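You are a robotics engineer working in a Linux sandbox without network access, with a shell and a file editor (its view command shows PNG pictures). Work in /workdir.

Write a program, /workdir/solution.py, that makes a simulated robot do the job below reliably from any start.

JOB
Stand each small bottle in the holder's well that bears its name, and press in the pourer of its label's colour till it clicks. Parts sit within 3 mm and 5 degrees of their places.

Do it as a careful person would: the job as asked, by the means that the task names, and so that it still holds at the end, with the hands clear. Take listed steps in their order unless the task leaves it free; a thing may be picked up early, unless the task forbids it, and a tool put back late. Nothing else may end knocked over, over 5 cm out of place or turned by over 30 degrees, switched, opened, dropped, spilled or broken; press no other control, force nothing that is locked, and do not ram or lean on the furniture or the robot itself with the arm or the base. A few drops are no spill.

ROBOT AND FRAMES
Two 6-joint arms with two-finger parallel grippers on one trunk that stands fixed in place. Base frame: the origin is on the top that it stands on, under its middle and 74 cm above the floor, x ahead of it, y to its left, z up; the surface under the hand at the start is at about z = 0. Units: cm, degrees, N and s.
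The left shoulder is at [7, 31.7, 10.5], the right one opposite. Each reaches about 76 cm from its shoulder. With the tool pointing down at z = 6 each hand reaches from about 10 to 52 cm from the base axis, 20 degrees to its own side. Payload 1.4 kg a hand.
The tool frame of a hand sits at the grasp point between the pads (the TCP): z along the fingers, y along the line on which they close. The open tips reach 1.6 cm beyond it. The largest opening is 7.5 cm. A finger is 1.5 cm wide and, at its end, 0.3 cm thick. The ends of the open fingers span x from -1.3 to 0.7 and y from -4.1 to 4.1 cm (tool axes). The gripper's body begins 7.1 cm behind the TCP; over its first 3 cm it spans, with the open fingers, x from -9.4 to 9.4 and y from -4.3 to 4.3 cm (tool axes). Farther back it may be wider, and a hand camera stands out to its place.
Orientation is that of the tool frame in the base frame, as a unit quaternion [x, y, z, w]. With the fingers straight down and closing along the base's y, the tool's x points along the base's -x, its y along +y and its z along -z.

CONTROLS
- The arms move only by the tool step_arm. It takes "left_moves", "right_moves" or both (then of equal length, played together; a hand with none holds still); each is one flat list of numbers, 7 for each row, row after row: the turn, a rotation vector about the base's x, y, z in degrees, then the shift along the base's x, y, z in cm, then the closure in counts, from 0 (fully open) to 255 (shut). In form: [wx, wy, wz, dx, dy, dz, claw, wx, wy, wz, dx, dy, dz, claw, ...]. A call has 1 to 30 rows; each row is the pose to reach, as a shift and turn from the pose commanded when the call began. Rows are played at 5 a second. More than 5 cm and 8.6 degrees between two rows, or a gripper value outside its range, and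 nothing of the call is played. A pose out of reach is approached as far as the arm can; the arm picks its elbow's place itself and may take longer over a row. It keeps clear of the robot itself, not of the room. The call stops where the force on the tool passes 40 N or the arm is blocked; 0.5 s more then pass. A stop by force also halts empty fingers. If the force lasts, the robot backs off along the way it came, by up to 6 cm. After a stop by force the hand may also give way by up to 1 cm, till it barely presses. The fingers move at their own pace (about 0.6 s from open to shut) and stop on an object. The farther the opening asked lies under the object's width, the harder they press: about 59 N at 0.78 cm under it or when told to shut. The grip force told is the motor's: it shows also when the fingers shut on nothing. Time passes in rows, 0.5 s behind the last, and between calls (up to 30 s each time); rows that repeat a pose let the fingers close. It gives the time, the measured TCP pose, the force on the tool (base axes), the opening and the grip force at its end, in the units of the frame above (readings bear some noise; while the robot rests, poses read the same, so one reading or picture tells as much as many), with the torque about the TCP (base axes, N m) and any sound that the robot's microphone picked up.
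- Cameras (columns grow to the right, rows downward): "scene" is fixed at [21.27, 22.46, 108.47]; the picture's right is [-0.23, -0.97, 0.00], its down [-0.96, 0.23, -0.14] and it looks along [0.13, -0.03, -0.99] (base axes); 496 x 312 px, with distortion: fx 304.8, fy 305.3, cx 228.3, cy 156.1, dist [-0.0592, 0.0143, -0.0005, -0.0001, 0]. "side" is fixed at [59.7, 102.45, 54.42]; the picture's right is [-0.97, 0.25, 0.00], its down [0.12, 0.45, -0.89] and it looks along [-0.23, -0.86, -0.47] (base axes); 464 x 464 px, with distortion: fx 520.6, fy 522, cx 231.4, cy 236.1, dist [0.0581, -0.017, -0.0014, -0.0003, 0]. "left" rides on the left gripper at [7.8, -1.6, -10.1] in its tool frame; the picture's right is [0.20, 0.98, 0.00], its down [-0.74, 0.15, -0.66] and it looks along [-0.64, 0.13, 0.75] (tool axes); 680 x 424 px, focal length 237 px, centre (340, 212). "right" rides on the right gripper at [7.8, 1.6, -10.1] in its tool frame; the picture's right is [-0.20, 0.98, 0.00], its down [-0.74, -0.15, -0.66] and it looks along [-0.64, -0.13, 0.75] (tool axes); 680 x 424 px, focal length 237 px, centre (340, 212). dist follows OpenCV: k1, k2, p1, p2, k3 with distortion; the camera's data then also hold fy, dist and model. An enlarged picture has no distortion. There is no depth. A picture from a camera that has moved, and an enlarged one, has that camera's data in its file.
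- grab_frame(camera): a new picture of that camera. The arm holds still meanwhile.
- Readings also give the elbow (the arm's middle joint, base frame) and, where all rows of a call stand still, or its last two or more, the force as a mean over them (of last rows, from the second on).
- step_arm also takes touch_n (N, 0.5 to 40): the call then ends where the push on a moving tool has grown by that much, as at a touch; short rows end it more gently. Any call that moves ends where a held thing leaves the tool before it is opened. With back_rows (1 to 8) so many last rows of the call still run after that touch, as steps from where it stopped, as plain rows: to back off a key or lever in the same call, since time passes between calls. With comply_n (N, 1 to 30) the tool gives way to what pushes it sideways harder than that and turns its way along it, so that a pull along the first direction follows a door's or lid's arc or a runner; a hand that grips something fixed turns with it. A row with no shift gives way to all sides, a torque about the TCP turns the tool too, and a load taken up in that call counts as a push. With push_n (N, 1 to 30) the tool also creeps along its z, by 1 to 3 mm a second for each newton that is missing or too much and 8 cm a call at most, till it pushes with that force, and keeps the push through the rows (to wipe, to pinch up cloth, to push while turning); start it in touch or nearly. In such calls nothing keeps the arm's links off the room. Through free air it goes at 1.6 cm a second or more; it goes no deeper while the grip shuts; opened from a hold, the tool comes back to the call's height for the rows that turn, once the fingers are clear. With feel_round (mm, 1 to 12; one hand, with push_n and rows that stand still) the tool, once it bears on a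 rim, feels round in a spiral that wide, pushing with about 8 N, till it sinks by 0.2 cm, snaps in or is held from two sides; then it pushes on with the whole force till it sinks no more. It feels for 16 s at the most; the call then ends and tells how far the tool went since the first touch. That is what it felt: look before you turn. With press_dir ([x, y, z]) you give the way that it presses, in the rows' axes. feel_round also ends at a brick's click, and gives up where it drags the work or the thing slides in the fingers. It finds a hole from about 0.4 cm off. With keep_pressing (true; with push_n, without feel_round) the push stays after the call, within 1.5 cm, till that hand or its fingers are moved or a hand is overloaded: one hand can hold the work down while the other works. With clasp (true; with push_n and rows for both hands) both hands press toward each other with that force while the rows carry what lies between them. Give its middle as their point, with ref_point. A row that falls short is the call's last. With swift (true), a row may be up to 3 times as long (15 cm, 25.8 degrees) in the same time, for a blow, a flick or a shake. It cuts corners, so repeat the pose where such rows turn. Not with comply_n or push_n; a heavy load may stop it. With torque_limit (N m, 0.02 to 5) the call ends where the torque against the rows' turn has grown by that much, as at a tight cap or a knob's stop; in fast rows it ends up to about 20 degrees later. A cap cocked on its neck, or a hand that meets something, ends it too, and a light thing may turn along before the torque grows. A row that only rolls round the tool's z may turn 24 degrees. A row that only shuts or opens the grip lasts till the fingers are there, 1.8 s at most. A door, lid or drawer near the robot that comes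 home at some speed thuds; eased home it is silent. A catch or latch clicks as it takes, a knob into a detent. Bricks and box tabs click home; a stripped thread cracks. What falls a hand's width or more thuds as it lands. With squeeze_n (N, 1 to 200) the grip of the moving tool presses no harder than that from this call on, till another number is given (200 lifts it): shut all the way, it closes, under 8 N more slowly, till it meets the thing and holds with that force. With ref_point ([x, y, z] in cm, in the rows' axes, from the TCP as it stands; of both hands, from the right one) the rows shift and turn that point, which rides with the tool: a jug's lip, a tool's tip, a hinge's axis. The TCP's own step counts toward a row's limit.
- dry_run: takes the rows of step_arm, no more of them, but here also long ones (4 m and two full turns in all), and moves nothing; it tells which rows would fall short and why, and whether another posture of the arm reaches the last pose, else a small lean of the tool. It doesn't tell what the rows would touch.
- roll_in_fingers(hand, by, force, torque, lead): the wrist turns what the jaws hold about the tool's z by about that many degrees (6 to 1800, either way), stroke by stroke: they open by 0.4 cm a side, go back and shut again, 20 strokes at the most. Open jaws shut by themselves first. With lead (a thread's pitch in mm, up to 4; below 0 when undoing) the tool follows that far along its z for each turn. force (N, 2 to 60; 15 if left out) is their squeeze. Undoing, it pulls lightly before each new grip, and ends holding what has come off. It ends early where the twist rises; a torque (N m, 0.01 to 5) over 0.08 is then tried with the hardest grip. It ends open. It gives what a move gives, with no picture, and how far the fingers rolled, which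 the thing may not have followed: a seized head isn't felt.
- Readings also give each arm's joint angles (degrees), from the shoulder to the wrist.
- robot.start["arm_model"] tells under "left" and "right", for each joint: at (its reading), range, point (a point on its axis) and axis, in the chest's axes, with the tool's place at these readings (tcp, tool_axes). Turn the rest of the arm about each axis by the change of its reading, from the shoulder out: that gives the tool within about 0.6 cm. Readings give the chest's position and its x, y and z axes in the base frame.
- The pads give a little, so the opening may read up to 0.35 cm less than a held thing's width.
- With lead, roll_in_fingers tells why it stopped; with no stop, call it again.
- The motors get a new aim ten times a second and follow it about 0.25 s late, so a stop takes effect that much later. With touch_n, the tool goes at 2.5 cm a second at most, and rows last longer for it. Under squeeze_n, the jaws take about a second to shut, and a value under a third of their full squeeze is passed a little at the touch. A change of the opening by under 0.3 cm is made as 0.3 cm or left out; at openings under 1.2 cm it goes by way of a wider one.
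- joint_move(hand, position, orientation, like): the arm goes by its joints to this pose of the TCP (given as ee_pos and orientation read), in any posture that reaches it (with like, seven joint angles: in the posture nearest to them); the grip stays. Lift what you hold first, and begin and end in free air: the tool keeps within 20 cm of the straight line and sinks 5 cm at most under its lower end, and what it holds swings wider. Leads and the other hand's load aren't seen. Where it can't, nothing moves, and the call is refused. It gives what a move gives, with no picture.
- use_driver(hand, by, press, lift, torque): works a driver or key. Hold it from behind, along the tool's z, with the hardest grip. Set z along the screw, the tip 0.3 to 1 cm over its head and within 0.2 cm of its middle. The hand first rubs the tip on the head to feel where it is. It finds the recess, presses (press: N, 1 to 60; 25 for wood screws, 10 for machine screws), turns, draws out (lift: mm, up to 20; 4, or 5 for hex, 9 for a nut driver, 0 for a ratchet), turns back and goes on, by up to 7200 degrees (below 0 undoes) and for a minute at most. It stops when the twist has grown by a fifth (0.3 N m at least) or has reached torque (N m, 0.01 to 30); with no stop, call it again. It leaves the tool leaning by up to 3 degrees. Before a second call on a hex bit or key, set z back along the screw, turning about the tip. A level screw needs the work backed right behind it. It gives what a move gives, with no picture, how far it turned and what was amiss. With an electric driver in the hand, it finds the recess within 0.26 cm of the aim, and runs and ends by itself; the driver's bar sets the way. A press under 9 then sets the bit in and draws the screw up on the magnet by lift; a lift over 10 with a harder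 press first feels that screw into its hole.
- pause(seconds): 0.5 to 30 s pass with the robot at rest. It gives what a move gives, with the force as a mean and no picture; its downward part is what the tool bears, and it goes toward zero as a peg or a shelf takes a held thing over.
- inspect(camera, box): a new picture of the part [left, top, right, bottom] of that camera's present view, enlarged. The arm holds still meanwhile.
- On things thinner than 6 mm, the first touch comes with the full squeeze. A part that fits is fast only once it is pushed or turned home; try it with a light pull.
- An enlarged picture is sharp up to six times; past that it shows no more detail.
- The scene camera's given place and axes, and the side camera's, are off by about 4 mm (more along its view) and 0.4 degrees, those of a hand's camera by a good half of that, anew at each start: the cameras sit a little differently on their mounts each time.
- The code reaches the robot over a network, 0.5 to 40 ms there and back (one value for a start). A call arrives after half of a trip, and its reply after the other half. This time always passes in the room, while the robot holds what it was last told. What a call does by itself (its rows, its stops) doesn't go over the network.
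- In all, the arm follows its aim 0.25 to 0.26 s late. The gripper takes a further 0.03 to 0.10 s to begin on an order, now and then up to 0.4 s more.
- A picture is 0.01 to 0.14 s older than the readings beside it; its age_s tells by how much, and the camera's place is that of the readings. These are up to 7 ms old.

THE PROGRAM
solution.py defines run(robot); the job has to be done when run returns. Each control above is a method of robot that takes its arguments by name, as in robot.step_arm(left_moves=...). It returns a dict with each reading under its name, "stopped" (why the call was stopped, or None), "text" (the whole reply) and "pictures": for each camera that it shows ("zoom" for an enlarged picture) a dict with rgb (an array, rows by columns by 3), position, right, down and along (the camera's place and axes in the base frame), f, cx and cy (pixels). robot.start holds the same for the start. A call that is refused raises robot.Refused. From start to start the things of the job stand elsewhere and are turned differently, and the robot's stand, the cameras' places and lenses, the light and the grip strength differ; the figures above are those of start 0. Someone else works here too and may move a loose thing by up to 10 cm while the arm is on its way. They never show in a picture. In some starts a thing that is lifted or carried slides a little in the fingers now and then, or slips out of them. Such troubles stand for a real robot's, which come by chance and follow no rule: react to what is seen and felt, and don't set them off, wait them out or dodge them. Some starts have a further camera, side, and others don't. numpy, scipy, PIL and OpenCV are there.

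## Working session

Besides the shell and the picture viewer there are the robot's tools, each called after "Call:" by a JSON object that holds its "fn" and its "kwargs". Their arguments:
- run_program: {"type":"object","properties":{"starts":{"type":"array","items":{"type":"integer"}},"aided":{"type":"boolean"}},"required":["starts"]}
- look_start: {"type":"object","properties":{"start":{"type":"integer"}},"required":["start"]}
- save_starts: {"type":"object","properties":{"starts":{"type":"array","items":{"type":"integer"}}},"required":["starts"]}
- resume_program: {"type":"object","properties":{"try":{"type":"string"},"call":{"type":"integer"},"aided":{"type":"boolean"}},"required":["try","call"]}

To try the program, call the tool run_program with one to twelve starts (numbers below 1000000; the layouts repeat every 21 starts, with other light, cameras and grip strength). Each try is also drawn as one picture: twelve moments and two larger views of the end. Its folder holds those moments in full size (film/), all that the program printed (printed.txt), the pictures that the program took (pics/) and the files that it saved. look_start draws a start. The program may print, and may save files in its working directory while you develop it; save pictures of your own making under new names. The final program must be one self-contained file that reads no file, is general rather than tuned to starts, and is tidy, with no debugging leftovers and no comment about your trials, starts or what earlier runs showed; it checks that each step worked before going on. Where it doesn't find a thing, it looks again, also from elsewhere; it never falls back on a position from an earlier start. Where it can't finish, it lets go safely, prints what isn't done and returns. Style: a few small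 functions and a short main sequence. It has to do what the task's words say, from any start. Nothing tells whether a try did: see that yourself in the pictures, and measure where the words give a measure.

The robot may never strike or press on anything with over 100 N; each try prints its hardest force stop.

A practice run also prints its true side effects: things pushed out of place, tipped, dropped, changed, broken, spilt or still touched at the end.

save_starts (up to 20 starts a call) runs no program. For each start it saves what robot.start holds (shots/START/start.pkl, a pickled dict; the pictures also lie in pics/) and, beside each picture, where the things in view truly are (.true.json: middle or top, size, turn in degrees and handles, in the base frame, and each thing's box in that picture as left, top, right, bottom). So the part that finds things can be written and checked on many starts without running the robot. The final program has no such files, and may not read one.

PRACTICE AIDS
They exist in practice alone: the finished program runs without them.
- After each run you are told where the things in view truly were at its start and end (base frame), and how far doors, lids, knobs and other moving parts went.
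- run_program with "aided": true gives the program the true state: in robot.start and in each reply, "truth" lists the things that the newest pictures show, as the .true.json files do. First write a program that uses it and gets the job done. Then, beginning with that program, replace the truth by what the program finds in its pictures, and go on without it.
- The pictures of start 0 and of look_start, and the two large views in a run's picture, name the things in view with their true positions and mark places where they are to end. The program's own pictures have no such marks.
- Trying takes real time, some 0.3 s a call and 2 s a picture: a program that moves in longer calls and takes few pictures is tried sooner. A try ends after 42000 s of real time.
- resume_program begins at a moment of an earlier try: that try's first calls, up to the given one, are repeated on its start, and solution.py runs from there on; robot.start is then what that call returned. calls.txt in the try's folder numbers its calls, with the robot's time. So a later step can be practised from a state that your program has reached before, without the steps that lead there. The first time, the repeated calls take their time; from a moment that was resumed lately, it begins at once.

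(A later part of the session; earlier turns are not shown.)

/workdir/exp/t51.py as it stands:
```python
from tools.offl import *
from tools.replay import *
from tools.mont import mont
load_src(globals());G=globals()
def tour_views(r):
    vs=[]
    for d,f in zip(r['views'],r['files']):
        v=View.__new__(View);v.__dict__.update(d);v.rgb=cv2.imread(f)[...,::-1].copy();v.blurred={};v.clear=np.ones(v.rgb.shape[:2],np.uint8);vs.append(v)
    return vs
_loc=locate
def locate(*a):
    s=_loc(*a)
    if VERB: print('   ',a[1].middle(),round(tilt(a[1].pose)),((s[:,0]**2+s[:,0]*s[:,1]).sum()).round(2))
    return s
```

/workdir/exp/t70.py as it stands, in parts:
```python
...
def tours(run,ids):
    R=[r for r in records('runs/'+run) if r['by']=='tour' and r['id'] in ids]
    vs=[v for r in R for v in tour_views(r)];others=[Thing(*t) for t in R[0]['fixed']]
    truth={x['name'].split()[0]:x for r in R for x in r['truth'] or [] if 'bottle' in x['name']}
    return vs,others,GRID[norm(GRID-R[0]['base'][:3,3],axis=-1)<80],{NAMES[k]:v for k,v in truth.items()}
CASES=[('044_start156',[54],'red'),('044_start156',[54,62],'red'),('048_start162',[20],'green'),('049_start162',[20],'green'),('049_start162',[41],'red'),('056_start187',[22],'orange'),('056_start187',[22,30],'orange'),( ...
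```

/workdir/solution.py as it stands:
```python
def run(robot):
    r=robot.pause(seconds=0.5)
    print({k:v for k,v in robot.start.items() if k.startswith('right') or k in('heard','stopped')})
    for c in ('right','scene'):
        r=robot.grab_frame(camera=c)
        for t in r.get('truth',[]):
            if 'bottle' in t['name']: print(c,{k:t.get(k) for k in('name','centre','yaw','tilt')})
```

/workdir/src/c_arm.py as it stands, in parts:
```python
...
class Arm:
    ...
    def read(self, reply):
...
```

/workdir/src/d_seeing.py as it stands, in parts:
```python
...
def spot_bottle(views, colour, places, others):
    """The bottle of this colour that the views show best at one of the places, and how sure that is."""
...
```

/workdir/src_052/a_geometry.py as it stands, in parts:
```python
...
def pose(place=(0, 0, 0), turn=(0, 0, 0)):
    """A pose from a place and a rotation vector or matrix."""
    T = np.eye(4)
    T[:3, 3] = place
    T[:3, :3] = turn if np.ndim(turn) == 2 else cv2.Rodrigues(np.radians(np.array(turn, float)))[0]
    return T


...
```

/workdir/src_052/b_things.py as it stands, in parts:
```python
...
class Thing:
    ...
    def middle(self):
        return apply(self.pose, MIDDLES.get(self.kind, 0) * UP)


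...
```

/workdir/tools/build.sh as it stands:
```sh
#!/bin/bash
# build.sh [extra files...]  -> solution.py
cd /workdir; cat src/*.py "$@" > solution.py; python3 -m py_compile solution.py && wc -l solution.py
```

```bash
cd /workdir; cat src/f_bench.py src/g_moves.py
```

```text
TOUR = ((40, 22, 24, -80), (30, 22, 24, 0), (0, 22, 24, -40), (-30, 22, 24, 0),  # turn, reach, lean and roll
        (-60, 34, 15, 105), (-50, 22, 24, 105), (-20, 22, 24, 80), (10, 28, 24, 80))


class Bench:
    """The arm that does the work, and what is known of the things round it."""

    def __init__(self, robot):
        self.robot, self.overview = robot, View(robot.start["pictures"]["scene"])
        self.arm = self.holder = None
        self.fixed, self.loose, self.views, self.scene_error = [Thing("pole", pose())], {}, [], 0
        self.tries, self.misses = Counter(), Counter()  # of steps, and of grips
        self.patience = 20  # the setbacks that may yet come

    def around(self, *but):
        """All that is in the way."""
        return [t for t in (TABLE, *self.fixed, *self.loose.values()) if t not in but and t is not self.arm.load]

    def well(self, colour):
        """The pose of a bottle that stands in the well with its name."""
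        return self.holder.pose @ pose((WELLS[self.holder.colour.index(colour)], 0, WELL_FLOOR))

    def full_wells(self):
        """The bottles that are yet to stand in the wells, as they will."""
        return [Thing("bottle", self.well(c), c) for c in COLOURS if not self.placed(self.loose.get(("bottle", c)))]

    def in_well(self, thing, colours=COLOURS):
        return any(norm((thing.middle() - self.well(colour)[:3, 3])[:2]) < WELL_RADIUS for colour in colours)

    def placed(self, thing):
        """Whether a bottle stands in its well, or a pourer's cork is in its bottle."""
        if thing is None or thing is self.arm.load or thing.kind == "block":
            return False
        home = self.well(thing.colour) @ (SEAT if thing.kind == "pourer" else pose())
        x, y, z = (thing.pose - home)[:3, 3]
        return np.hypot(x, y) < 1 and abs(z) < 1.7 and tilt(thing.pose) < 25

    def clicked(self, pourer):
        return any(norm((spot - self.well(pourer.colour)[:3, 3])[:2]) < 4 for spot in self.arm.clicks)

    def from_above(self, point, radius):
        view = View(self.robot.inspect(camera="scene", box=box_round(self.overview, point, radius))["pictures"]["zoom"])
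        view.pose = raised(view.pose, -self.scene_error)
        return view

    def seek_holder(self, arm=None):
        """Seek the holder from above, or from an arm's hand; tells whether it was found."""
        if arm:
            views = hand_views(arm)
            self.holder = find_holder(views)
            look(arm, views, {self.holder: (9, 9, 0.01, 0.01, 0.01, 9)}, (0.7, 3), 2, 0.3)
        else:
            self.overview = View(self.robot.grab_frame(camera="scene")["pictures"]["scene"])
            self.holder = find_holder([self.overview])
            views = [self.from_above(apply(self.holder.pose, (x, -1, 3)), 9) for x in (-8, 8)]
        locate(views, self.holder, (2, 2, 1, 0.01, 0.01, 4), 1.5, 0.3)
        self.holder.colour = read_names(views, self.holder.pose)
        shares = locate(views, self.holder, (2, 2, 1, 0.01, 0.01, 4), 0.3, 0.12).max(0)
        return (shares[::3] > 0.4).sum() >= 2 and shares.sum() > (6.5 if arm else 4)

    def prepare(self):
        """Swing the arms aside, find the holder, learn the errors of the nearer arm and find the leaflet."""
        arms = [Arm(self.robot, hand) for hand in ("left", "right")]
        for arm in arms:
            here = arm.tool()[:3, 3]
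            arm.glide(arm.tool(lookout(arm, heading_of(arm, here), norm((here - arm.base[:3, 3])[:2]), lean=28)), 3)
        for aside, seeker in ((45, None), (90, None), *itertools.product((0, -25, 25, -50), arms)):
            for arm in arms:
                travel(arm, lookout(arm, -arm.side * (aside if seeker in (None, arm) else 45)), [CROWD, *self.fixed])
            if self.seek_holder(seeker):
                break
        else:
            raise Setback("the holder was not found")
        holder = self.holder
        self.scene_error, holder.pose[2, 3] = 0 if seeker else holder.pose[2, 3], 0
        self.arm, idle = sorted(arms, key=lambda arm: norm((arm.base - holder.pose)[:2, 3]))
        if seeker is idle:
            travel(idle, lookout(idle, -idle.side * 45), [CROWD, *self.fixed])
        self.fixed += [holder, Thing("arm", pose([*idle.base[:2, 3], 0], idle.q[0] * UP))]
        views = calibrate(self.arm, holder, [CROWD, *self.around()])
        self.fixed.append(find_leaflet([self.overview, *views], holder))

    def tour(self, shift, farther):
        """Views of the whole work area: from the hand all round, and from above while the arm is aside."""
        arm, things, views = self.arm, [CROWD, *self.around()], []
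        heading = heading_of(arm, self.holder.pose[:3, 3]) + arm.side * shift
        for turn, reach, lean, roll in TOUR:
            goals = np.array([lookout(arm, heading + arm.side * share * turn, reach + more, 24, lean, arm.side * roll)
                              for share in (1, 0.8, 0.6) for more in (farther, farther - 5, farther + 5, 0)])
            free = arm.clearance(goals, things, FULL_OPENING) > 2
            if free.any():
                travel(arm, goals[free.argmax()], things)
                views += hand_views(arm)
                look(arm, views[-1:], {self.holder: None}, (0.2, 0.4), 0.8, 0.25)
                arm.drift = np.eye(4)
            if turn in (40, -60):
                opposite = pose([*arm.base[:2, 3], 0], (heading - 31 * arm.side * np.sign(turn)) * UP)
                views += [self.from_above(apply(opposite, (r, 0, 0)), 19) for r in (22, 48)]
        return views

    def survey(self, doubted=None):
        """Find all things anew that are not known to be in place; look again from elsewhere while one is missing."""
        self.views, places = [], GRID[norm(GRID - self.arm.base[:3, 3], axis=-1) < 80]
        kept = {key: thing for key, thing in self.loose.items() if thing is not doubted and self.placed(thing)}
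        for shift, farther in ((0, 0), (15, 17), (-15, 10), (-45, 10), (40, 10)):
            self.views += self.tour(shift, farther)
            self.loose = {}
            for kind, colour in [("block", None), *itertools.product(("bottle", "pourer"), COLOURS)]:
                thing, sureness = kept.get((kind, colour)), np.inf
                if not thing:
                    thing, sureness = SPOTTERS[kind](self.views, colour, places, self.around(TABLE))
                if sureness > 1:
                    self.loose[kind, colour] = thing
            if len(self.loose) == 9:
                break


# ---------------------------------------------------------------- taking and setting down

BACK = {"bottle": 8, "pourer": 6}  # how far the hand stands off before and after a hold
WEIGHT = {"bottle": 3, "pourer": 0.2}
PLAY = {"bottle": 0.1, "pourer": 0.08}  # how well a thing is lined up with its place
SHORTFALL = 0.7  # a thing that stops farther than this from its home has caught on the rim

# A way to hold a thing: a round part's pose in the thing's frame and in the tool's, its width, a cost, and the
# margins that may be left between the part and an open finger.
Grip = namedtuple("Grip", "part held width cost margins", defaults=[(1.05,)])


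def pourer_grips(part, depth, width, cost, rolls=(0, 180)):
    """At a roll of 0 the camera is on the cork's side."""
    return [Grip(part, pose(depth * UP) @ inv(leaning((0, 0, 0), 0, lean, roll)), width, cost + abs(lean - 70) / 40,
                 (1.1, 0.6, 0.3)) for roll in rolls for lean in (70, 30, 40, 50, 60, 80, 90, 100, 110, 120, 130)]


BOTTLE_GRIPS = [Grip(pose(height * UP), inv(leaning((0, 0, 0), 0, lean)), width, cost + abs(lean - 28) / 40)
                for height, width, cost in ((6.6, 5.4, 0), (11, 2.5, 2)) for lean in (28, 12, 20, 36, 44, 52, 60, 68)]
FALLEN_GRIPS = [Grip(pose(height * UP), inv(leaning((0, 0, 0), 0, lean, roll)), width, cost + abs(lean - 52) / 40)
                for height, width, cost in ((5, 5.4, 0), (6.6, 5.4, 0.3), (11, 2.5, 6)) for roll in (180, 0)
                for lean in (52, 44, 60, 68, 90, 105, 120)]
SPOUT_ROOT, SPOUT_END = pose((0.25, 0, 5.2), (0, 16, 0)), pose((0.8, 0, 6.6), (0, 28, 0))
CORK_IN_SIGHT = pourer_grips(pose(COLLAR * UP), 0.6, 3, 0, [0]) + pourer_grips(pose(COLLAR * UP), 1.1, 3, 1, [0])
POURER_GRIPS = (CORK_IN_SIGHT + pourer_grips(pose(COLLAR * UP), 0.6, 3, 0, [180])
                + pourer_grips(pose(COLLAR * UP), 1.1, 3, 1, [180])
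                + pourer_grips(pose(0.55 * UP), 0.4, 1.5, 1.7) + pourer_grips(pose(0.55 * UP), 1.0, 1.5, 2.5)
                + pourer_grips(SPOUT_ROOT, 0.4, 0.7, 3.2) + pourer_grips(SPOUT_ROOT, 0.9, 0.7, 4)
                + pourer_grips(SPOUT_END, 0.4, 0.6, 3.7) + pourer_grips(SPOUT_END, 1.0, 0.6, 4.5)
                + pourer_grips(SPOUT_END, 1.3, 0.6, 9))
ASTRIDE = [Grip(pose(6.1 * UP), pose((0, aside, 0)) @ inv(leaning((0, 0, 0), 0, lean, roll)), 1.2 + 2 * abs(aside),
                abs(lean - 10) / 5 + 4 * abs(aside), (1.7, 0.3))  # the tips are 1 cm over the collar
           for aside in (0, -0.55, 0.55) for lean in (4, 10, 16, 22, 28, 36) for roll in range(-90, 91, 30)]
Grasp = namedtuple("Grasp", "cost grip tool opening", defaults=(np.inf, None, None, None))


def spun(T, angles=range(0, 360, 10)):
    """Poses of a round thing turned about its axis; at 0 its x points as far down as it can."""
    y = unit(np.cross(T[:3, 2], [0.02, 0, -1]))
    return pose(T[:3, 3], np.c_[np.cross(y, T[:3, 2]), y, T[:3, 2]]) @ np.array([pose(turn=a * UP) for a in angles])


def appraise(arm, tools, kind, opening, things):
    """A cost for each tool pose at which the hand is to take or leave a thing; infinite where it cannot."""
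    ways = [tools @ pose(-back * UP) for back in (0, 1, 3, BACK[kind])] + [raised(tools, 2), raised(tools, 4)]
    qs = np.array([arm.solve(way) for way in ways])
    costs, able = np.full(len(tools), np.inf), (slack(qs) > -2).all(0) & (np.abs(qs - qs[0]).max((0, 2)) < 50)
    able[able] = arm.clearance(qs[0, able], [TABLE], opening) > 0.15
    if able.any():
        qs = qs[:, able]
        room = arm.clearance(qs.reshape(-1, 6), things, opening).reshape(len(ways), -1).min(0)
        strain = (2 * ramp(slack(qs[0]), 12, 0) + 4 * ramp(slack(qs).min(0), 6, -2)
                  + (qs[0, :, 4] / 50) ** 2 + (qs[0, :, 5] / 120) ** 2)
        costs[able] = np.where(room > -0.25, 1.5 * ramp(room, 2, 0) + 8 * ramp(room, 0.5, -0.25) + strain, np.inf)
    return costs


def choose_grasp(arm, thing, grips, others, destinations=None, inertia=0):
    """The best way to take a thing so that it can be left at one of the destinations.

    inertia is the cost of turning the hand away from where it stands.
    """
    best = Grasp()
    for grip in sorted(grips, key=lambda grip: grip.cost):
        if grip.cost >= best.cost:
            break
        tools, margins = spun(thing.pose @ grip.part) @ inv(grip.held), grip.margins
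        tools = tools[arm.clearance(arm.solve(tools), [thing], grip.width + 2 * margins[-1]) > 0.05]
        if not len(tools):
            continue
        costs = np.array([appraise(arm, tools, thing.kind, grip.width + 2 * margin, others) for margin in margins])
        costs = np.maximum(costs, costs[-1]) + 0.5 / np.array(margins)[:, None]  # they need room to shut, too
        costs += inertia * (np.degrees(Rotation.from_matrix((inv(arm.tool()) @ tools)[:, :3, :3]).magnitude()) > 15)
        margin, tool = np.unravel_index(costs.argmin(), costs.shape)
        cost, held = grip.cost + costs.min(), inv(tools[tool]) @ thing.pose
        if cost < best.cost and destinations is not None:
            cost += appraise(arm, destinations @ inv(held), thing.kind, grip.width + 2, others).min()
        if cost < best.cost and all(arm.admits(tools[tool] @ pose(-back * UP)) for back in (0, BACK[thing.kind])):
            best = Grasp(cost, grip, tools[tool], grip.width + 2 * margins[margin])
    return best


def rest_on(holder, pourer, view):
    """A picture tells depth poorly: shift a pourer along the view, and tip it, till it is out of the wood."""
    points, radii = np.r_[SPOUT, [0.6 * UP]], np.r_[SPOUT_RADII[:, 0], 0.7]
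    ray = unit(view.pose[:3, 3] - pourer.middle())

    def changed(x):
        return moved(pourer, np.r_[0.3 * x[0] * ray, 4 * np.cross(ray, x[1:])])

    def misses(x):
        return np.r_[x, 20 * np.minimum(distance(holder, apply(changed(x), points)) - radii, 0)]

    pourer.pose = changed(least_squares(misses, np.zeros(4)).x)


def refine(bench, thing, spread):
    """Correct a thing's pose, its neighbours' and the hand's by a look; gives the views and its outlines' shares."""
    arm, spreads = bench.arm, {bench.holder: None}
    for other in bench.loose.values():
        if distance(other, thing.middle()) < 6:
            spreads[other] = (0.1, 0.1, 0.03, 0.1, 0.1, 0.1) if bench.placed(other) else (0.3, 0.3, 0.03, 0.1, 0.1, 2)
    if thing.kind == "bottle":
        spreads[thing] = (spread, spread, 0.03, 0.5, 0.5, 0.1 + spread * tilt(thing.pose) / 9)
    elif bench.placed(thing):
        spreads[thing] = (0.1, 0.1, 0.4, 3, 3, 0.1)
    elif thing.middle()[2] < 2:
        spreads[thing] = (spread, spread, 0.03, 0.5, 0.5, 10 * spread)
    else:
        spreads[thing] = (spread, spread, 0.15, 2, 2, 0.1 + tilt(thing.pose) / 10)
    views = hand_views(arm, (thing.middle(), spread + (6.5 if thing.kind == "bottle" else 4.5)))
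    for view, corners, side in itertools.product(views, FINGER_SHADOWS, (-1, 1)):
        view.cover(apply(arm.tool(), (corners + [0, arm.opening / 2, 0]) * [1, side, 1]))
    return views, look(arm, views, spreads, (0.25, 0.4), 1.5 * spread)[0][thing].max(0)


def fits_better(bench, views, pourer, rival):
    """Whether a rival fits the survey and these views clearly better; from close by, the spout tells the most."""
    poses = np.array([pourer.pose, rival.pose])
    return np.diff(pourer_match(views + bench.views, pourer.colour, poses) + 0.2 * spout_match(views, poses)) > 0.5


def sight(bench, thing, spread):
    """Look at a thing from close by, and seek it round about if it does not fit; gives the views."""
    placed = bench.placed(thing)
    views, (body, end) = refine(bench, thing, spread)
    if not placed and (body < 0.35 or thing.kind == "pourer" and end < 0.7 and spread > 0.3):
        places = GRID[norm((GRID - thing.middle())[..., :2], axis=-1) < (12 if body < 0.35 else 2)]
        rival, sureness = SPOTTERS[thing.kind](views, thing.colour, places, bench.around(thing, TABLE))
        if sureness > 0.15 and (body < 0.35 or fits_better(bench, views, thing, rival)):
            thing.pose, thing.votes = rival.pose, 0
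            views, (body, end) = refine(bench, thing, 0.5)
    if body < 0.35:
        raise Setback(f"the {thing} is not where it was")
    if thing.kind == "pourer":
        rest_on(bench.holder, thing, views[0])
    return views


def reach_for(bench, thing, grips, destinations=None):
    """Put the open fingers round a thing, looking at it again on the way; gives the grip."""
    arm, stand_off = bench.arm, pose(-BACK[thing.kind] * UP)
    for attempt in range(5):
        _, grip, tool, opening = choose_grasp(arm, thing, grips, bench.around(thing, TABLE), destinations, attempt)
        if not grip:
            raise NoWay(f"there is no way to reach the {thing}")
        arm.grip(opening)
        miss = gap(arm.tool(), tool @ stand_off)
        if attempt and norm(miss[:3]) < 3 and norm(miss[3:]) < 16:
            break
        travel(arm, arm.solve(tool @ stand_off), bench.around())
        expected, views = thing.pose, sight(bench, thing, 0.7)
        if thing.kind == "pourer":
            turn_spout(views, thing)
        if attempt and norm(gap(expected, thing.pose) * [1, 1, 1, 0.04, 0.04, 0.04]) < 0.6:
            break
    else:
        raise Setback(f"the hand found no good stand at the {thing}")
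    arm.glide(tool @ pose(-2.5 * UP), 1.2)
    arm.settle(tool @ pose(-2.5 * UP), 0.25, 2)
    sight(bench, thing, 0.3)
    planned, tool = tool, aligned(tool @ grip.held, thing.pose @ grip.part) @ inv(grip.held)
    if norm(gap(planned, tool) * [1, 1, 1, 0.1, 0.1, 0.1]) > 1.3:
        raise Setback(f"the {thing} has moved")
    tight = opening - grip.width < 2
    for back in (2.5, 1.7, 0.9, 0) if tight else (2.5, 0):
        arm.settle(tool @ pose(-back * UP), 0.1 if tight else 0.2, 4)
    if norm(gap(arm.tool(), tool)[:3]) > 1.5:
        raise Setback(f"the fingers did not get round the {thing}")
    return grip


def take(bench, thing, grips, destinations):
    """Grip a thing and lift it."""
    arm = bench.arm
    grips = [grip._replace(cost=grip.cost + 1.5 * bench.misses[str(thing), grip.width]) for grip in grips]
    grip = reach_for(bench, thing, grips, destinations)
    arm.grip(0)
    if arm.opening < 0.2 or abs(arm.opening - grip.width) > 0.6:
        bench.misses[str(thing), grip.width] += 1
        raise Setback(f"the fingers missed the {thing}")
    thing.pose = inv(arm.tool()) @ thing.pose
    thing.pose[1, 3] -= (thing.pose @ grip.part)[1, 3]
    arm.load, arm.burden = thing, WEIGHT[thing.kind]
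    arm.glide(raised(arm.tool(), 4), 1)
    if thing.kind == "bottle":
        watch(bench, None, 1.0)


def bring(bench, destinations, height, tolls=0):
    """Bring the load to hover over the best of the destinations, and give that one."""
    arm, load = bench.arm, bench.arm.load
    costs = appraise(arm, raised(destinations, 0.4) @ inv(load.pose), load.kind, arm.opening + 2, bench.around(TABLE))
    costs += tolls + norm((destinations - arm.held())[:, :2, 3], axis=1) / 40
    if not np.isfinite(costs.min()):
        raise Setback(f"the {load} cannot be brought to its place as it is held")
    goal = raised(destinations[costs.argmin()], height) @ inv(load.pose)
    if load.kind == "bottle" and tilt(arm.held()) < 30:
        carry(arm, goal, bench.around())
    else:
        travel(arm, arm.solve(goal), bench.around())
    return destinations[costs.argmin()]


def watch(bench, host, reach):
    """See how the load lies in the fingers, and where it is to go in; tells whether both were seen."""
    arm, load, before = bench.arm, bench.arm.load, bench.arm.load.pose
    doubt = 0.1 if host and host.kind == "bottle" else 0.3  # a level view tells depth worse than the joints do
    spreads = {bench.holder: None, load: doubt * np.array([1, 0.25, 1, 4, 6, 4])}
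    if host:
        spreads.setdefault(host, (0.05, 0.05, 0.02, 0.2, 0.2, 0.01))
    views = hand_views(arm, (apply(arm.held(), 5 * UP), 7) if load.kind == "bottle" else (apply(arm.held(), -UP), 5.5))
    shares = look(arm, views, spreads, (doubt, 2 * doubt), reach)[0]
    if load.kind == "bottle" and shares[load].max(0).sum() < 1:
        slid, sureness = spot_held(views, load.colour, arm.tool(), before)
        if sureness > 1.5:
            load.pose = inv(arm.tool()) @ slid.pose
            raise Setback(f"the {load} has slid in the fingers")
    if shares[load].max() < 0.3:
        load.pose = before
    return min(shares[thing].max() for thing in (load, host or load)) >= 0.3


def line_up(bench, host, hover, within):
    """Hold the load at a pose in the host's frame, as the camera shows it; gives that pose in the base frame."""
    arm = bench.arm
    for attempt in range(6):
        if not watch(bench, host, 0.4 if attempt else 1.0) and not watch(bench, host, 1.5):
            raise Setback(f"the {arm.load} or its place is not seen")
        goal = aligned(arm.held(), host.pose @ hover)
        miss = gap(arm.held(), goal)
        if attempt and norm(miss * [1, 1, 0.3, 0.04, 0.04, 0]) < within * (1 + attempt / 4):
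            break
        if norm(miss[:3]) > 0.7:
            arm.glide(goal @ inv(arm.load.pose), 1)
        arm.settle(goal, 0.7 * within, 4)
    return goal


def lower(arm, start, depth, forces=()):
    """Lower the load from the pose start till it bears on something, and urge it on; gives how far it went."""
    for down in np.arange(0.4, depth + 1.3, 0.4):
        arm.settle(raised(start, -down), 0, 1, 0)
        gone = (start - arm.held())[2, 3]
        if gone > depth or down - gone > 0.6:
            break
    for force in forces:
        if gone < depth - 0.3:
            arm.bear(arm.solve(raised(start, -gone - 0.1) @ inv(arm.load.pose)), force)
            gone = (start - arm.held())[2, 3]
    return gone


def feed(bench, host, home, depth):
    """Lower the load by depth into its home in the host, and let go of it if it has got there.

    The camera is least sure along its view, so that is where the hand feels for the opening.
    """
    arm, load = bench.arm, bench.arm.load
    along = unit(apply(inv(host.pose) @ arm.tool(), arm.lens[:3, 3]) - home[:3, 3]) * [-1, -1, 0]
    for offset in (-0.05, 0.25, -0.35, 0.55, -0.65):
        start = line_up(bench, host, pose(depth * UP + offset * unit(along)) @ home, PLAY[load.kind])
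        if lower(arm, start, depth - 0.1, (3, 5, 6, 6)) > depth - SHORTFALL:
            arm.bear(arm.q, 0)
            watch(bench, host, 0.6)
            x, y, z = (arm.held() - host.pose @ home)[:3, 3]
            if np.hypot(x, y) < 0.9 and z < SHORTFALL:
                return let_go(bench, raised(host.pose @ home, z if load.kind == "pourer" else 0))
        arm.burden = WEIGHT[load.kind]
        arm.glide(raised(start, 0.3) @ inv(load.pose), 0.5)
    raise Setback(f"the {load} did not go in")


def let_go(bench, place):
    """Open the fingers, draw the hand back and see that the load stays at its place."""
    arm, load = bench.arm, bench.arm.load
    arm.bear(arm.q, 0)
    load.pose, arm.load = aligned(arm.held(), place), None
    arm.grip(min(arm.opening + 2.2, FULL_OPENING))
    arm.glide(arm.tool() @ pose(-BACK[load.kind] * UP))
    sight(bench, load, 0.5)


def free_places(bench, thing, lying):
    """Poses in which a thing can be left on the table, and what it will cost to take it from there."""
    arm, others = bench.arm, bench.around(thing, TABLE) + bench.full_wells()
    rest, grip, yaws, size = {("pourer", True): (LYING["pourer"], CORK_IN_SIGHT[0], (-85, 0, 85), 4.5),
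                              ("bottle", True): (LYING["bottle"], FALLEN_GRIPS[0], (-100, 180, 100), 8),
                              ("bottle", False): (pose(), BOTTLE_GRIPS[0], (-85, 0, 85), 4.5)}[thing.kind, lying]
    spots = apply(bench.holder.pose, cuboid(range(-39, 40, 3), range(-21, 16, 3), [0]))
    ahead = unit((spots - arm.base[:3, 3])[:, :2]) @ unit((bench.holder.pose - arm.base)[:2, 3])
    spots = spots[(ahead > 0.35) & (norm(spots, axis=1) > 19) & (norm((spots - arm.base[:3, 3])[:, :2], axis=1) > 20)]
    room, here = room_at(spots + UP, others) - size, (arm.held() if arm.load else thing.pose)[:3, 3]
    poses = np.array([pose(spot, (heading_of(arm, spot) + yaw) * UP) @ rest for spot in spots for yaw in yaws])
    costs = appraise(arm, poses @ grip.part @ inv(grip.held), thing.kind, grip.width + 2.2, others).reshape(-1, 3)
    costs += np.where(room > 0, 5 * ramp(room, 5.5, 0) + norm(spots - here, axis=1) / 40, np.inf)[:, None]
    best = [3 * spot + way for way in range(3) for spot in np.argsort(costs[:, way])[:6] if costs[spot, way] < np.inf]
    if not best:
        raise NoWay("there is no free place on the table")
    return np.concatenate([spun(T, range(0, 360, 15)) for T in poses[best]]), np.repeat(costs.ravel()[best], 24)
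```

```bash
cd /workdir; cat src/h_job.py; cat exp/dev.py exp/trace.py; cat exp/t70.py; ls runs/056* runs/057* runs/058*
```

```text
# ---------------------------------------------------------------- the job

def set_aside(bench, thing, lying=False):
    """Leave a thing at a free place on the table; a bottle upright, unless it is to lie."""
    arm, (places, costs) = bench.arm, free_places(bench, thing, lying or thing.kind == "pourer")
    if not arm.load:
        grips = POURER_GRIPS if thing.kind == "pourer" else FALLEN_GRIPS if fallen(thing) else BOTTLE_GRIPS
        take(bench, thing, grips, places)
    drops = (0, 0.8, 1.6)
    place = bring(bench, np.concatenate([raised(places, drop) for drop in drops]), 3,
                  np.concatenate([costs + 6 * drop for drop in drops]))
    watch(bench, None, 1.0)
    start = aligned(arm.held(), raised(place, 1))
    arm.glide(start @ inv(thing.pose), 1)
    lower(arm, start, 0.8)
    thing.votes = 0
    let_go(bench, raised(place, places[0, 2, 3] - place[2, 3]))


def turn_round(bench, bottle):
    """Lay a fallen bottle with its mouth toward the arm, which can then stand it up."""
    set_aside(bench, bottle, lying=True)


def stand(bench, bottle):
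    """Stand a bottle in the well that bears its name."""
    well = bench.well(bottle.colour)
    take(bench, bottle, BOTTLE_GRIPS, spun(well))
    bring(bench, spun(well), 4)
    feed(bench, bench.holder, inv(bench.holder.pose) @ well, HOLDER_TOP - WELL_FLOOR + 0.6)


def insert(bench, pourer):
    """Put a pourer's cork into its bottle."""
    bottle = bench.loose["bottle", pourer.colour]
    bottle.pose = bench.well(bottle.colour)
    take(bench, pourer, CORK_IN_SIGHT, spun(bottle.pose @ SEAT))
    bring(bench, spun(bottle.pose @ SEAT), CORK + 2)
    feed(bench, bottle, SEAT, CORK + 0.4)


def press(bench, pourer):
    """Press on a pourer's collar, on both sides of its spout, a little harder each time till it clicks."""
    arm, seat = bench.arm, bench.loose["bottle", pourer.colour].pose @ SEAT
    grip = reach_for(bench, pourer, ASTRIDE)
    arm.grip(grip.width + 0.2)
    touch = pose(apply(seat, 5.1 * UP), arm.tool()[:3, :3]) @ pose(-grip.held[:3, 3])
    arm.glide(touch, 0.5)
    q = arm.solve(raised(touch, -0.2))
    for force in range(6, 43, 4):
        arm.bear(q, force)
        if bench.clicked(pourer):
            break
    arm.bear(q, 0)
    pourer.pose = aligned(pourer.pose, seat)
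    arm.glide(raised(touch, 1))
    arm.grip(grip.width + 2 * grip.margins[0])
    arm.glide(arm.tool() @ pose(-5 * UP))
    if not bench.clicked(pourer):
        raise Setback(f"the {pourer} did not click")
    sight(bench, pourer, 0.4)
    pourer.pose = aligned(pourer.pose, seat)


def awkward(bench, pourer):
    """Whether a pourer is in a well, or is much better set aside than taken straight to its bottle."""
    arm, others, seats = bench.arm, bench.around(pourer, TABLE), spun(bench.well(pourer.colour) @ SEAT)
    if bench.in_well(pourer):
        return True
    straight = choose_grasp(arm, pourer, CORK_IN_SIGHT, others + bench.full_wells(), seats).cost
    return (straight > 5 + 3 * bench.tries[set_aside, str(pourer)]
            and straight >= choose_grasp(arm, pourer, POURER_GRIPS, others).cost + 4)


def open_steps(bench):
    """The steps that are worth trying now, the most fitting first."""
    parts = [thing for thing in bench.loose.values() if thing.kind != "block"]
    astray = [thing for thing in parts if not bench.placed(thing)]
    for thing in astray:
        if awkward(bench, thing) if thing.kind == "pourer" else bench.in_well(thing):
            yield set_aside, thing
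    for thing in parts:
        if thing not in astray:
            if thing.kind == "pourer" and not bench.clicked(thing):
                yield press, thing
            continue
        if fallen(thing):
            yield from ((set_aside, thing), (turn_round, thing))
        elif thing.kind == "bottle" and not any(bench.in_well(other, [thing.colour]) for other in astray):
            yield stand, thing
        if thing.kind == "pourer" and bench.placed(bench.loose.get(("bottle", thing.colour))):
            yield insert, thing
        for other in sorted(astray, key=lambda other: distance(other, thing.middle()))[1:]:
            if distance(other, thing.middle()) < 8:
                yield set_aside, other


def back_out(bench):
    """Leave what is still held at a free place, or at least on what is under it, and draw the open hand back."""
    arm = bench.arm
    if arm.load and arm.opening > 0.2 and "left the tool" not in str(arm.reply["stopped"]):
        with suppress(Setback):
            arm.glide(raised(arm.tool(), 2.5), 1)
        for lying in (False, False, True):
            with suppress(Setback):
                if arm.load:
                    return set_aside(bench, arm.load, lying and tilt(arm.held()) > 45)
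        with suppress(Setback):
            if arm.load and arm.opening > 0.2:
                lower(arm, arm.held(), 20)
    if arm.load:
        arm.load.pose, arm.load = arm.held(), None
    with suppress(Setback):
        arm.bear(arm.q, 0)
    with suppress(Setback):
        arm.grip(min(arm.opening + 3.5, FULL_OPENING))
    for _ in range(2):
        with suppress(Setback):
            arm.glide(arm.tool() @ pose(-3 * UP))


def recover(bench, doubted):
    """After a setback: get the hand empty and clear, and look at everything anew."""
    for _ in range(3):
        back_out(bench)
        with suppress(Setback):
            return bench.survey(doubted)
    raise Setback("the hand cannot get clear to look round")


def advance(bench):
    """Do the first open step that can be done; tells whether there was one."""
    for step, thing in open_steps(bench):
        if bench.tries[step, str(thing)] < 5:
            try:
                step(bench, thing)
            except NoWay:
                continue
            except Setback as setback:
                print(f"Setback: {setback}.")
                bench.patience -= 1
                recover(bench, thing)
            bench.tries[step, str(thing)] += 1
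            return True
    return False


def undone(bench):
    """What is still missing from the job."""
    for colour in COLOURS:
        bottle, pourer = (bench.loose.get((kind, colour)) for kind in ("bottle", "pourer"))
        if not bench.placed(bottle):
            yield f"the {colour} bottle is not in its well"
        if not (bench.placed(pourer) and bench.clicked(pourer)):
            yield f"the {colour} pourer has not clicked into its bottle"


def work(bench):
    """Look round and do what can be done, three times at most; then raise the hand."""
    for _ in range(3):
        bench.tries.clear()
        bench.survey()
        while bench.patience and advance(bench):
            pass
        if not (bench.patience and any(undone(bench))):
            break
    travel(bench.arm, lookout(bench.arm, heading_of(bench.arm, bench.holder.pose[:3, 3])), bench.around())


def run(robot):
    bench = Bench(robot)
    try:
        bench.prepare()
        work(bench)
    except Setback as setback:
        print(f"Stopped: {setback}.")
    for lack in undone(bench):
        print(f"Not done: {lack}.")
# ---- dev helpers
import time, pickle, os
np.set_printoptions(precision=2,suppress=True,linewidth=170)
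NAMES=dict(zip(('spiced','peach','basil','cacao'),COLOURS))
COUNT=[0]
def overlay(view,things,arm=None,k=1):
    im=cv2.resize(((view.rgb[...,::-1]/255)**.75*255).astype(np.uint8),None,fx=k,fy=k)
    for t in things:
        T=arm.tool()@t.pose if arm is not None and t is arm.load else t.pose
        for X,_,form,_ in outlines(t):
            L=apply(inv(view.pose)@T,X)
            if L[:,2].min()<1: continue
            h=view.pixels(L);A,B,_=borders(L,h,form);h=(h+.5)*k-.5
            for a,b in zip(h[A],h[B]):
                if np.abs(a).max()<5000 and np.abs(b).max()<5000:
                    for u in np.arange(0,1,6/max(norm(b-a),6)): cv2.circle(im,tuple(np.rint(a+u*(b-a)).astype(int)),0,(0,255,255),-1)
    return im
def dump(tag,views,things,arm=None):
    for i,v in enumerate(views):
        cv2.imwrite(f'd{COUNT[0]:03d}_{tag}_{i}.jpg',overlay(v,things,arm))
    COUNT[0]+=1
def true_things(reply):
    out={}
    for t in reply['truth']:
        n=t['name'].split()
        if n[-1]=='bottle': out['bottle',NAMES[n[0]]]=t
        elif n[-1]=='pourer': out['pourer',n[0]]=t
        else: out[n[-1],None]=t
    return out
def tell(arm,tag):
    r=arm.reply
    extra={k:v for k,v in r.items() if not k.startswith(('left_','right_','chest')) and k not in('text','pictures','truth','t','stopped') and 'allow' not in k}
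    print(f'{tag:14s} t={r["t"]} tool',arm.tool()[:3,3],'aim-q',arm.aim-arm.q,'F',arm.force,'open',arm.opening,extra or '')
class Counting:
    def __init__(s,r): s.r=r;s.n=0;s.pics=0;s.truth=None;s.seen=[];s.start=r.start;s.Refused=r.Refused;s.log=[]
    def __getattr__(s,k):
        f=getattr(s.r,k)
        def g(**kw):
            s.n+=1;s.pics+=k in('grab_frame','inspect');rep=f(**kw)
            if 'truth' in rep: s.truth=rep['truth'];s.seen=list({t['name']:t for t in s.seen+rep['truth']}.values())
            return rep
        return g
def save(bench,tag):
    r=bench.robot;bench.robot=bench.arm.robot=None;o=bench.overview;bench.overview=freeze([o])[0];rep=bench.arm.reply;bench.arm.reply={k:v for k,v in rep.items() if k!='pictures'}
    plain=lambda t:(t.kind,t.pose,t.colour)
    d=dict(arm={k:v for k,v in bench.arm.__dict__.items() if k!='load'},load=bench.arm.load and (bench.arm.load.kind,bench.arm.load.colour),fixed=[plain(t) for t in bench.fixed],loose={k:plain(t) for k,t in bench.loose.items()},
       rest={k:v for k,v in bench.__dict__.items() if k not in('arm','fixed','loose','holder','top','views','tries')})
    pickle.dump(d,open(f'state{r.n}.pkl','wb'));bench.robot=bench.arm.robot=r;bench.overview=o
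    globals().get('log',print)('saved',r.n,tag)
def restore(robot,f):
    d=pickle.load(open(f,'rb')) if isinstance(f,str) else pickle.loads(f);b=Bench.__new__(Bench);b.__dict__.update(d['rest']);b.robot=robot;b.views=[];b.__dict__.setdefault('misses',Counter());b.tries=Counter();b.__dict__.setdefault('patience',20)
    v=View.__new__(View);v.__dict__.update(b.overview);v.clear=np.ones(v.rgb.shape[:2],np.uint8);b.overview=v
    b.arm=Arm.__new__(Arm);b.arm.__dict__.update(d['arm']);b.arm.robot=robot
    if robot is None: b.arm.admits=lambda tool:True
    b.fixed=[Thing(*t) for t in d['fixed']];b.holder=[t for t in b.fixed if t.kind=='holder'][0];b.loose={k:Thing(*t) for k,t in d['loose'].items()};b.arm.load=d['load'] and b.loose[d['load']]
    return b
def freeze(views):
    return [dict(v.__dict__,blurred={},clear=None) for v in views]
LOG=open('log.txt','w');LOOKS=open('looks.pkl','wb')
def log(*a): print(*a,file=LOG,flush=True)
_look=look
def look(arm,views,spreads,*a,**k):
    import sys;fr=sys._getframe(1);bench=fr.f_locals.get('bench')
    if len(views)>1:
        pickle.dump(dict(id=COUNT[0],by=fr.f_code.co_name,pics=arm.robot.pics,tool=arm.tool(),lens=arm.lens,q=arm.q,opening=arm.opening,views=[{k:v for k,v in w.__dict__.items() if k not in('rgb','blurred','clear')} for w in views],
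           things=[(t.kind,t.pose,t.colour,spreads[t],t is arm.load) for t in spreads],args=a,truth=arm.robot.truth),LOOKS);LOOKS.flush()
    d0=arm.tool();p0={t:t.pose for t in spreads};sh,cov=_look(arm,views,spreads,*a,**k)
    log(f' look d{COUNT[0]:03d} hand',gap(d0,arm.tool()),*[f'| {t.kind[0]}{t.colour[0] if t.kind in("bottle","pourer") else ""} {sh[t].max(0)[:3] if t.kind!="holder" else sh[t].sum().round(1)} {gap(p0[t],t.pose) if spreads[t] is not None and spreads[t][3]>.15 else ""}' for t in spreads])
    if len(views)>1: dump('look',views[-1:],list(spreads),arm)
    else: COUNT[0]+=1
    return sh,cov
_play=Arm.play
def play(arm,aims,**k):
    try: _play(arm,aims,**k)
    finally:
        r=arm.reply;extra={k:v for k,v in r.items() if not k.startswith(('left_','right_','chest')) and k not in('text','pictures','truth','t') and v and 'allow' not in k}
        log(f'{arm.robot.n} t={r["t"]} n{len(aims)} held',arm.held()[:3,3],'aim-q',arm.aim-arm.q,'F',arm.force,'op',arm.opening,extra or '')
Arm.play=play
def traced(f,keep=False):
    def g(*a,**k):
        t=time.time();log('>>',f.__name__,*[x for x in a if isinstance(x,Thing)])
        if keep: save(a[0],f.__name__)
        try: r=f(*a,**k)
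        except Setback as e: log('!!',f.__name__,e);raise
        log('<<',f.__name__,f'{time.time()-t:.1f}s',r if np.isscalar(r) else (r.width,r.cost) if isinstance(r,Grip) else '');return r
    g.__name__=f.__name__
    return g
for n_ in ('reach_for','take','bring','line_up','lower','feed','let_go','calibrate'): globals()[n_]=traced(globals()[n_])
for n_ in ('set_aside','turn_round','stand','insert','press','back_out'): globals()[n_]=traced(globals()[n_],True)
_tour=Bench.tour
def tour(b,*a):
    vs=_tour(b,*a)
    pickle.dump(dict(id=COUNT[0],by='tour',pics=b.robot.pics,views=[{k:v for k,v in w.__dict__.items() if k not in('rgb','blurred','clear')} for w in vs],fixed=[(t.kind,t.pose,t.colour) for t in b.fixed],base=b.arm.base,truth=b.robot.seen),LOOKS);LOOKS.flush();b.robot.seen=[]
    return vs
Bench.tour=tour
_survey=Bench.survey
def survey(b,*a):
    t=time.time();_survey(b,*a);log(f'== survey {time.time()-t:.0f}s',*[f'| {x} {x.middle().round(1)} {tilt(x.pose):.0f}' for x in b.loose.values()])
Bench.survey=survey
_run=run
def run(robot):
    t=time.time();robot=Counting(robot)
    try:
        if 'STATE' in globals():
            b=restore(robot,STATE);robot.n=RESUME;globals().get('resumed',work)(b)
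        else: _run(robot)
    except Exception as e:
        import traceback;log(traceback.format_exc());print('CRASH',repr(e))
    finally: log(f'== end {time.time()-t:.0f}s {robot.n} calls')
exec(open('exp/t51.py').read().split('_loc=locate')[0])
import time
def tours(run,ids):
    R=[r for r in records('runs/'+run) if r['by']=='tour' and r['id'] in ids]
    vs=[v for r in R for v in tour_views(r)];others=[Thing(*t) for t in R[0]['fixed']]
    truth={x['name'].split()[0]:x for r in R for x in r['truth'] or [] if 'bottle' in x['name']}
    return vs,others,GRID[norm(GRID-R[0]['base'][:3,3],axis=-1)<80],{NAMES[k]:v for k,v in truth.items()}
CASES=[('044_start156',[54],'red'),('044_start156',[54,62],'red'),('048_start162',[20],'green'),('049_start162',[20],'green'),('049_start162',[41],'red'),('056_start187',[22],'orange'),('056_start187',[22,30],'orange'),('056_start187',[71],'orange'),('056_start187',[79,87],'orange'),('056_start187',[99],'orange')]
runs/056_start187:
calls.txt
d030_look_0.jpg
d031_look_0.jpg
d032_look_0.jpg
d033_look_0.jpg
d034_look_0.jpg
d035_look_0.jpg
d036_look_0.jpg
d037_look_0.jpg
d038_look_0.jpg
d039_look_0.jpg
d040_look_0.jpg
d041_look_0.jpg
d042_look_0.jpg
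d043_look_0.jpg
d044_look_0.jpg
d045_look_0.jpg
d046_look_0.jpg
d047_look_0.jpg
d048_look_0.jpg
d049_look_0.jpg
d050_look_0.jpg
d051_look_0.jpg
d052_look_0.jpg
d053_look_0.jpg
d054_look_0.jpg
d055_look_0.jpg
d056_look_0.jpg
d057_look_0.jpg
d058_look_0.jpg
d059_look_0.jpg
d060_look_0.jpg
d061_look_0.jpg
d062_look_0.jpg
d087_look_0.jpg
d088_look_0.jpg
d089_look_0.jpg
d090_look_0.jpg
film
film.png
log.txt
looks.pkl
pics
printed.txt
solution.py
state101.pkl
state105.pkl
state143.pkl
state147.pkl
state201.pkl
state205.pkl
state228.pkl
state232.pkl
state281.pkl
state283.pkl
state308.pkl
state310.pkl
state330.pkl
state332.pkl
state378.pkl
state393.pkl
state417.pkl
state419.pkl
state77.pkl

runs/057_start187:
calls.txt
film
film.png
pics
printed.txt
solution.py

runs/058_start187:
calls.txt
film
film.png
pics
printed.txt
solution.py
```

```bash
cd /workdir; tools/build.sh; awk 'length>120' solution.py | head; cat > exp/t76.py <<'EOF'
exec(open('exp/t70.py').read())
for run,ids,c in CASES:
    vs,others,places,truth=tours(run,ids)
    t=time.time();b,s=spot_bottle(vs,c,places,others)
    tr=truth.get(c)
    print(run,ids,c,'sure %.2f'%s,b and (b.middle().round(1),b.pose[:3,2].round(2)),'%.1fs'%(time.time()-t),tr and {k:v for k,v in tr.items() if k not in('box','name')})
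EOF
python3 - < exp/t76.py; cat exp/t71.py
```

```text
1568 solution.py
044_start156 [54] red sure 3.11 (array([ 51.5, -17.5,   2.5]), array([0.74, 0.67, 0.  ])) 4.0s {'centre': [52.1, -17.5, 2.7], 'size': [5.4, 5.4, 11.8], 'yaw': 132.0, 'tilt': 90, 'foot_top_z': [-0.8, 6.2]}
044_start156 [54, 62] red sure 5.99 (array([ 51.4, -17.6,   2.6]), array([ 0.75,  0.67, -0.  ])) 6.9s {'centre': [52.1, -17.5, 2.7], 'size': [5.4, 5.4, 11.8], 'yaw': 132.0, 'tilt': 90, 'foot_top_z': [-0.8, 6.2]}
048_start162 [20] green sure 1.85 (array([ 40.1, -24.4,   6.8]), array([0.61, 0.63, 0.48])) 4.3s {'centre': [40.2, -24.4, 6.8], 'size': [5.4, 5.4, 11.8], 'yaw': 92.0, 'tilt': 62, 'foot_top_z': [0.8, 12.8]}
049_start162 [20] green sure 1.83 (array([ 40.1, -24.4,   6.8]), array([0.61, 0.63, 0.48])) 4.0s {'centre': [40.2, -24.4, 6.8], 'size': [5.4, 5.4, 11.8], 'yaw': 92.0, 'tilt': 62, 'foot_top_z': [0.8, 12.8]}
049_start162 [41] red sure 1.86 (array([ 49.1, -25.9,   5.5]), array([-0.85,  0.46, -0.24])) 3.3s {'centre': [49.3, -25.9, 5.6], 'size': [5.4, 5.4, 11.8], 'yaw': -113.0, 'tilt': 100, 'foot_top_z': [1.1, 10.2]}
056_start187 [22] orange sure 0.47 (array([ 48.3, -25.4,   7. ]), array([-0.,  0.,  1.])) 3.9s {'centre': [18.1, 14.4, 2.7], 'size': [5.4, 5.4, 11.8], 'yaw': 151.0, 'tilt': 90, 'foot_top_z': [-0.8, 6.2]}
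056_start187 [22, 30] orange sure 2.18 (array([17.4, 15.1,  2.4]), array([-0.48, -0.87,  0.01])) 7.5s {'centre': [18.1, 14.4, 2.7], 'size': [5.4, 5.4, 11.8], 'yaw': 151.0, 'tilt': 90, 'foot_top_z': [-0.8, 6.2]}
056_start187 [71] orange sure 1.25 (array([16.7, 14.3,  2.4]), array([-0.48, -0.87, -0.02])) 4.4s {'centre': [17.9, 14.5, 2.7], 'size': [5.4, 5.4, 11.8], 'yaw': 151.0, 'tilt': 90, 'foot_top_z': [-1.0, 6.3]}
056_start187 [79, 87] orange sure 2.82 (array([16.7, 14. ,  2.6]), array([-0.46, -0.89, -0.  ])) 8.2s {'centre': [17.9, 14.5, 2.7], 'size': [5.4, 5.4, 11.8], 'yaw': 151.0, 'tilt': 90, 'foot_top_z': [-1.0, 6.3]}
056_start187 [99] orange sure 1.08 (array([16.7, 14.1,  2.5]), array([-0.47, -0.88, -0.01])) 4.5s {'centre': [17.9, 14.5, 2.7], 'size': [5.4, 5.4, 11.8], 'yaw': 151.0, 'tilt': 90, 'foot_top_z': [-1.0, 6.3]}
exec(open('exp/t70.py').read())
import sys,glob
runs=[r for r in sorted(glob.glob('runs/0[45]*')) if os.path.exists(r+'/looks.pkl') and os.path.exists(r+'/pics') and r[5:8] in('043','044','050','054')][int(sys.argv[1])::2]
for run in runs:
    R=[r for r in records(run) if r['by']=='tour']
    if not R: continue
    r=R[0];vs=tour_views(r);others=[Thing(*t) for t in r['fixed']];places=GRID[norm(GRID-r['base'][:3,3],axis=-1)<80]
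    T=true_things({'truth':r['truth']}) if r['truth'] else {};out=[]
    for kind,c in [('block',None),*itertools.product(('bottle','pourer'),COLOURS)]:
        t,s=SPOTTERS[kind](vs,c,places,others)
        if s>1: others.append(t)
        e=norm((t.middle()-T[kind,c]['centre'])[:2]) if t and (kind,c) in T else -1
        out.append(f'{s:4.1f}'+('!' if e>3.5 else '?' if e<0 else ' '))
    print(run[5:],*out,flush=True)
```

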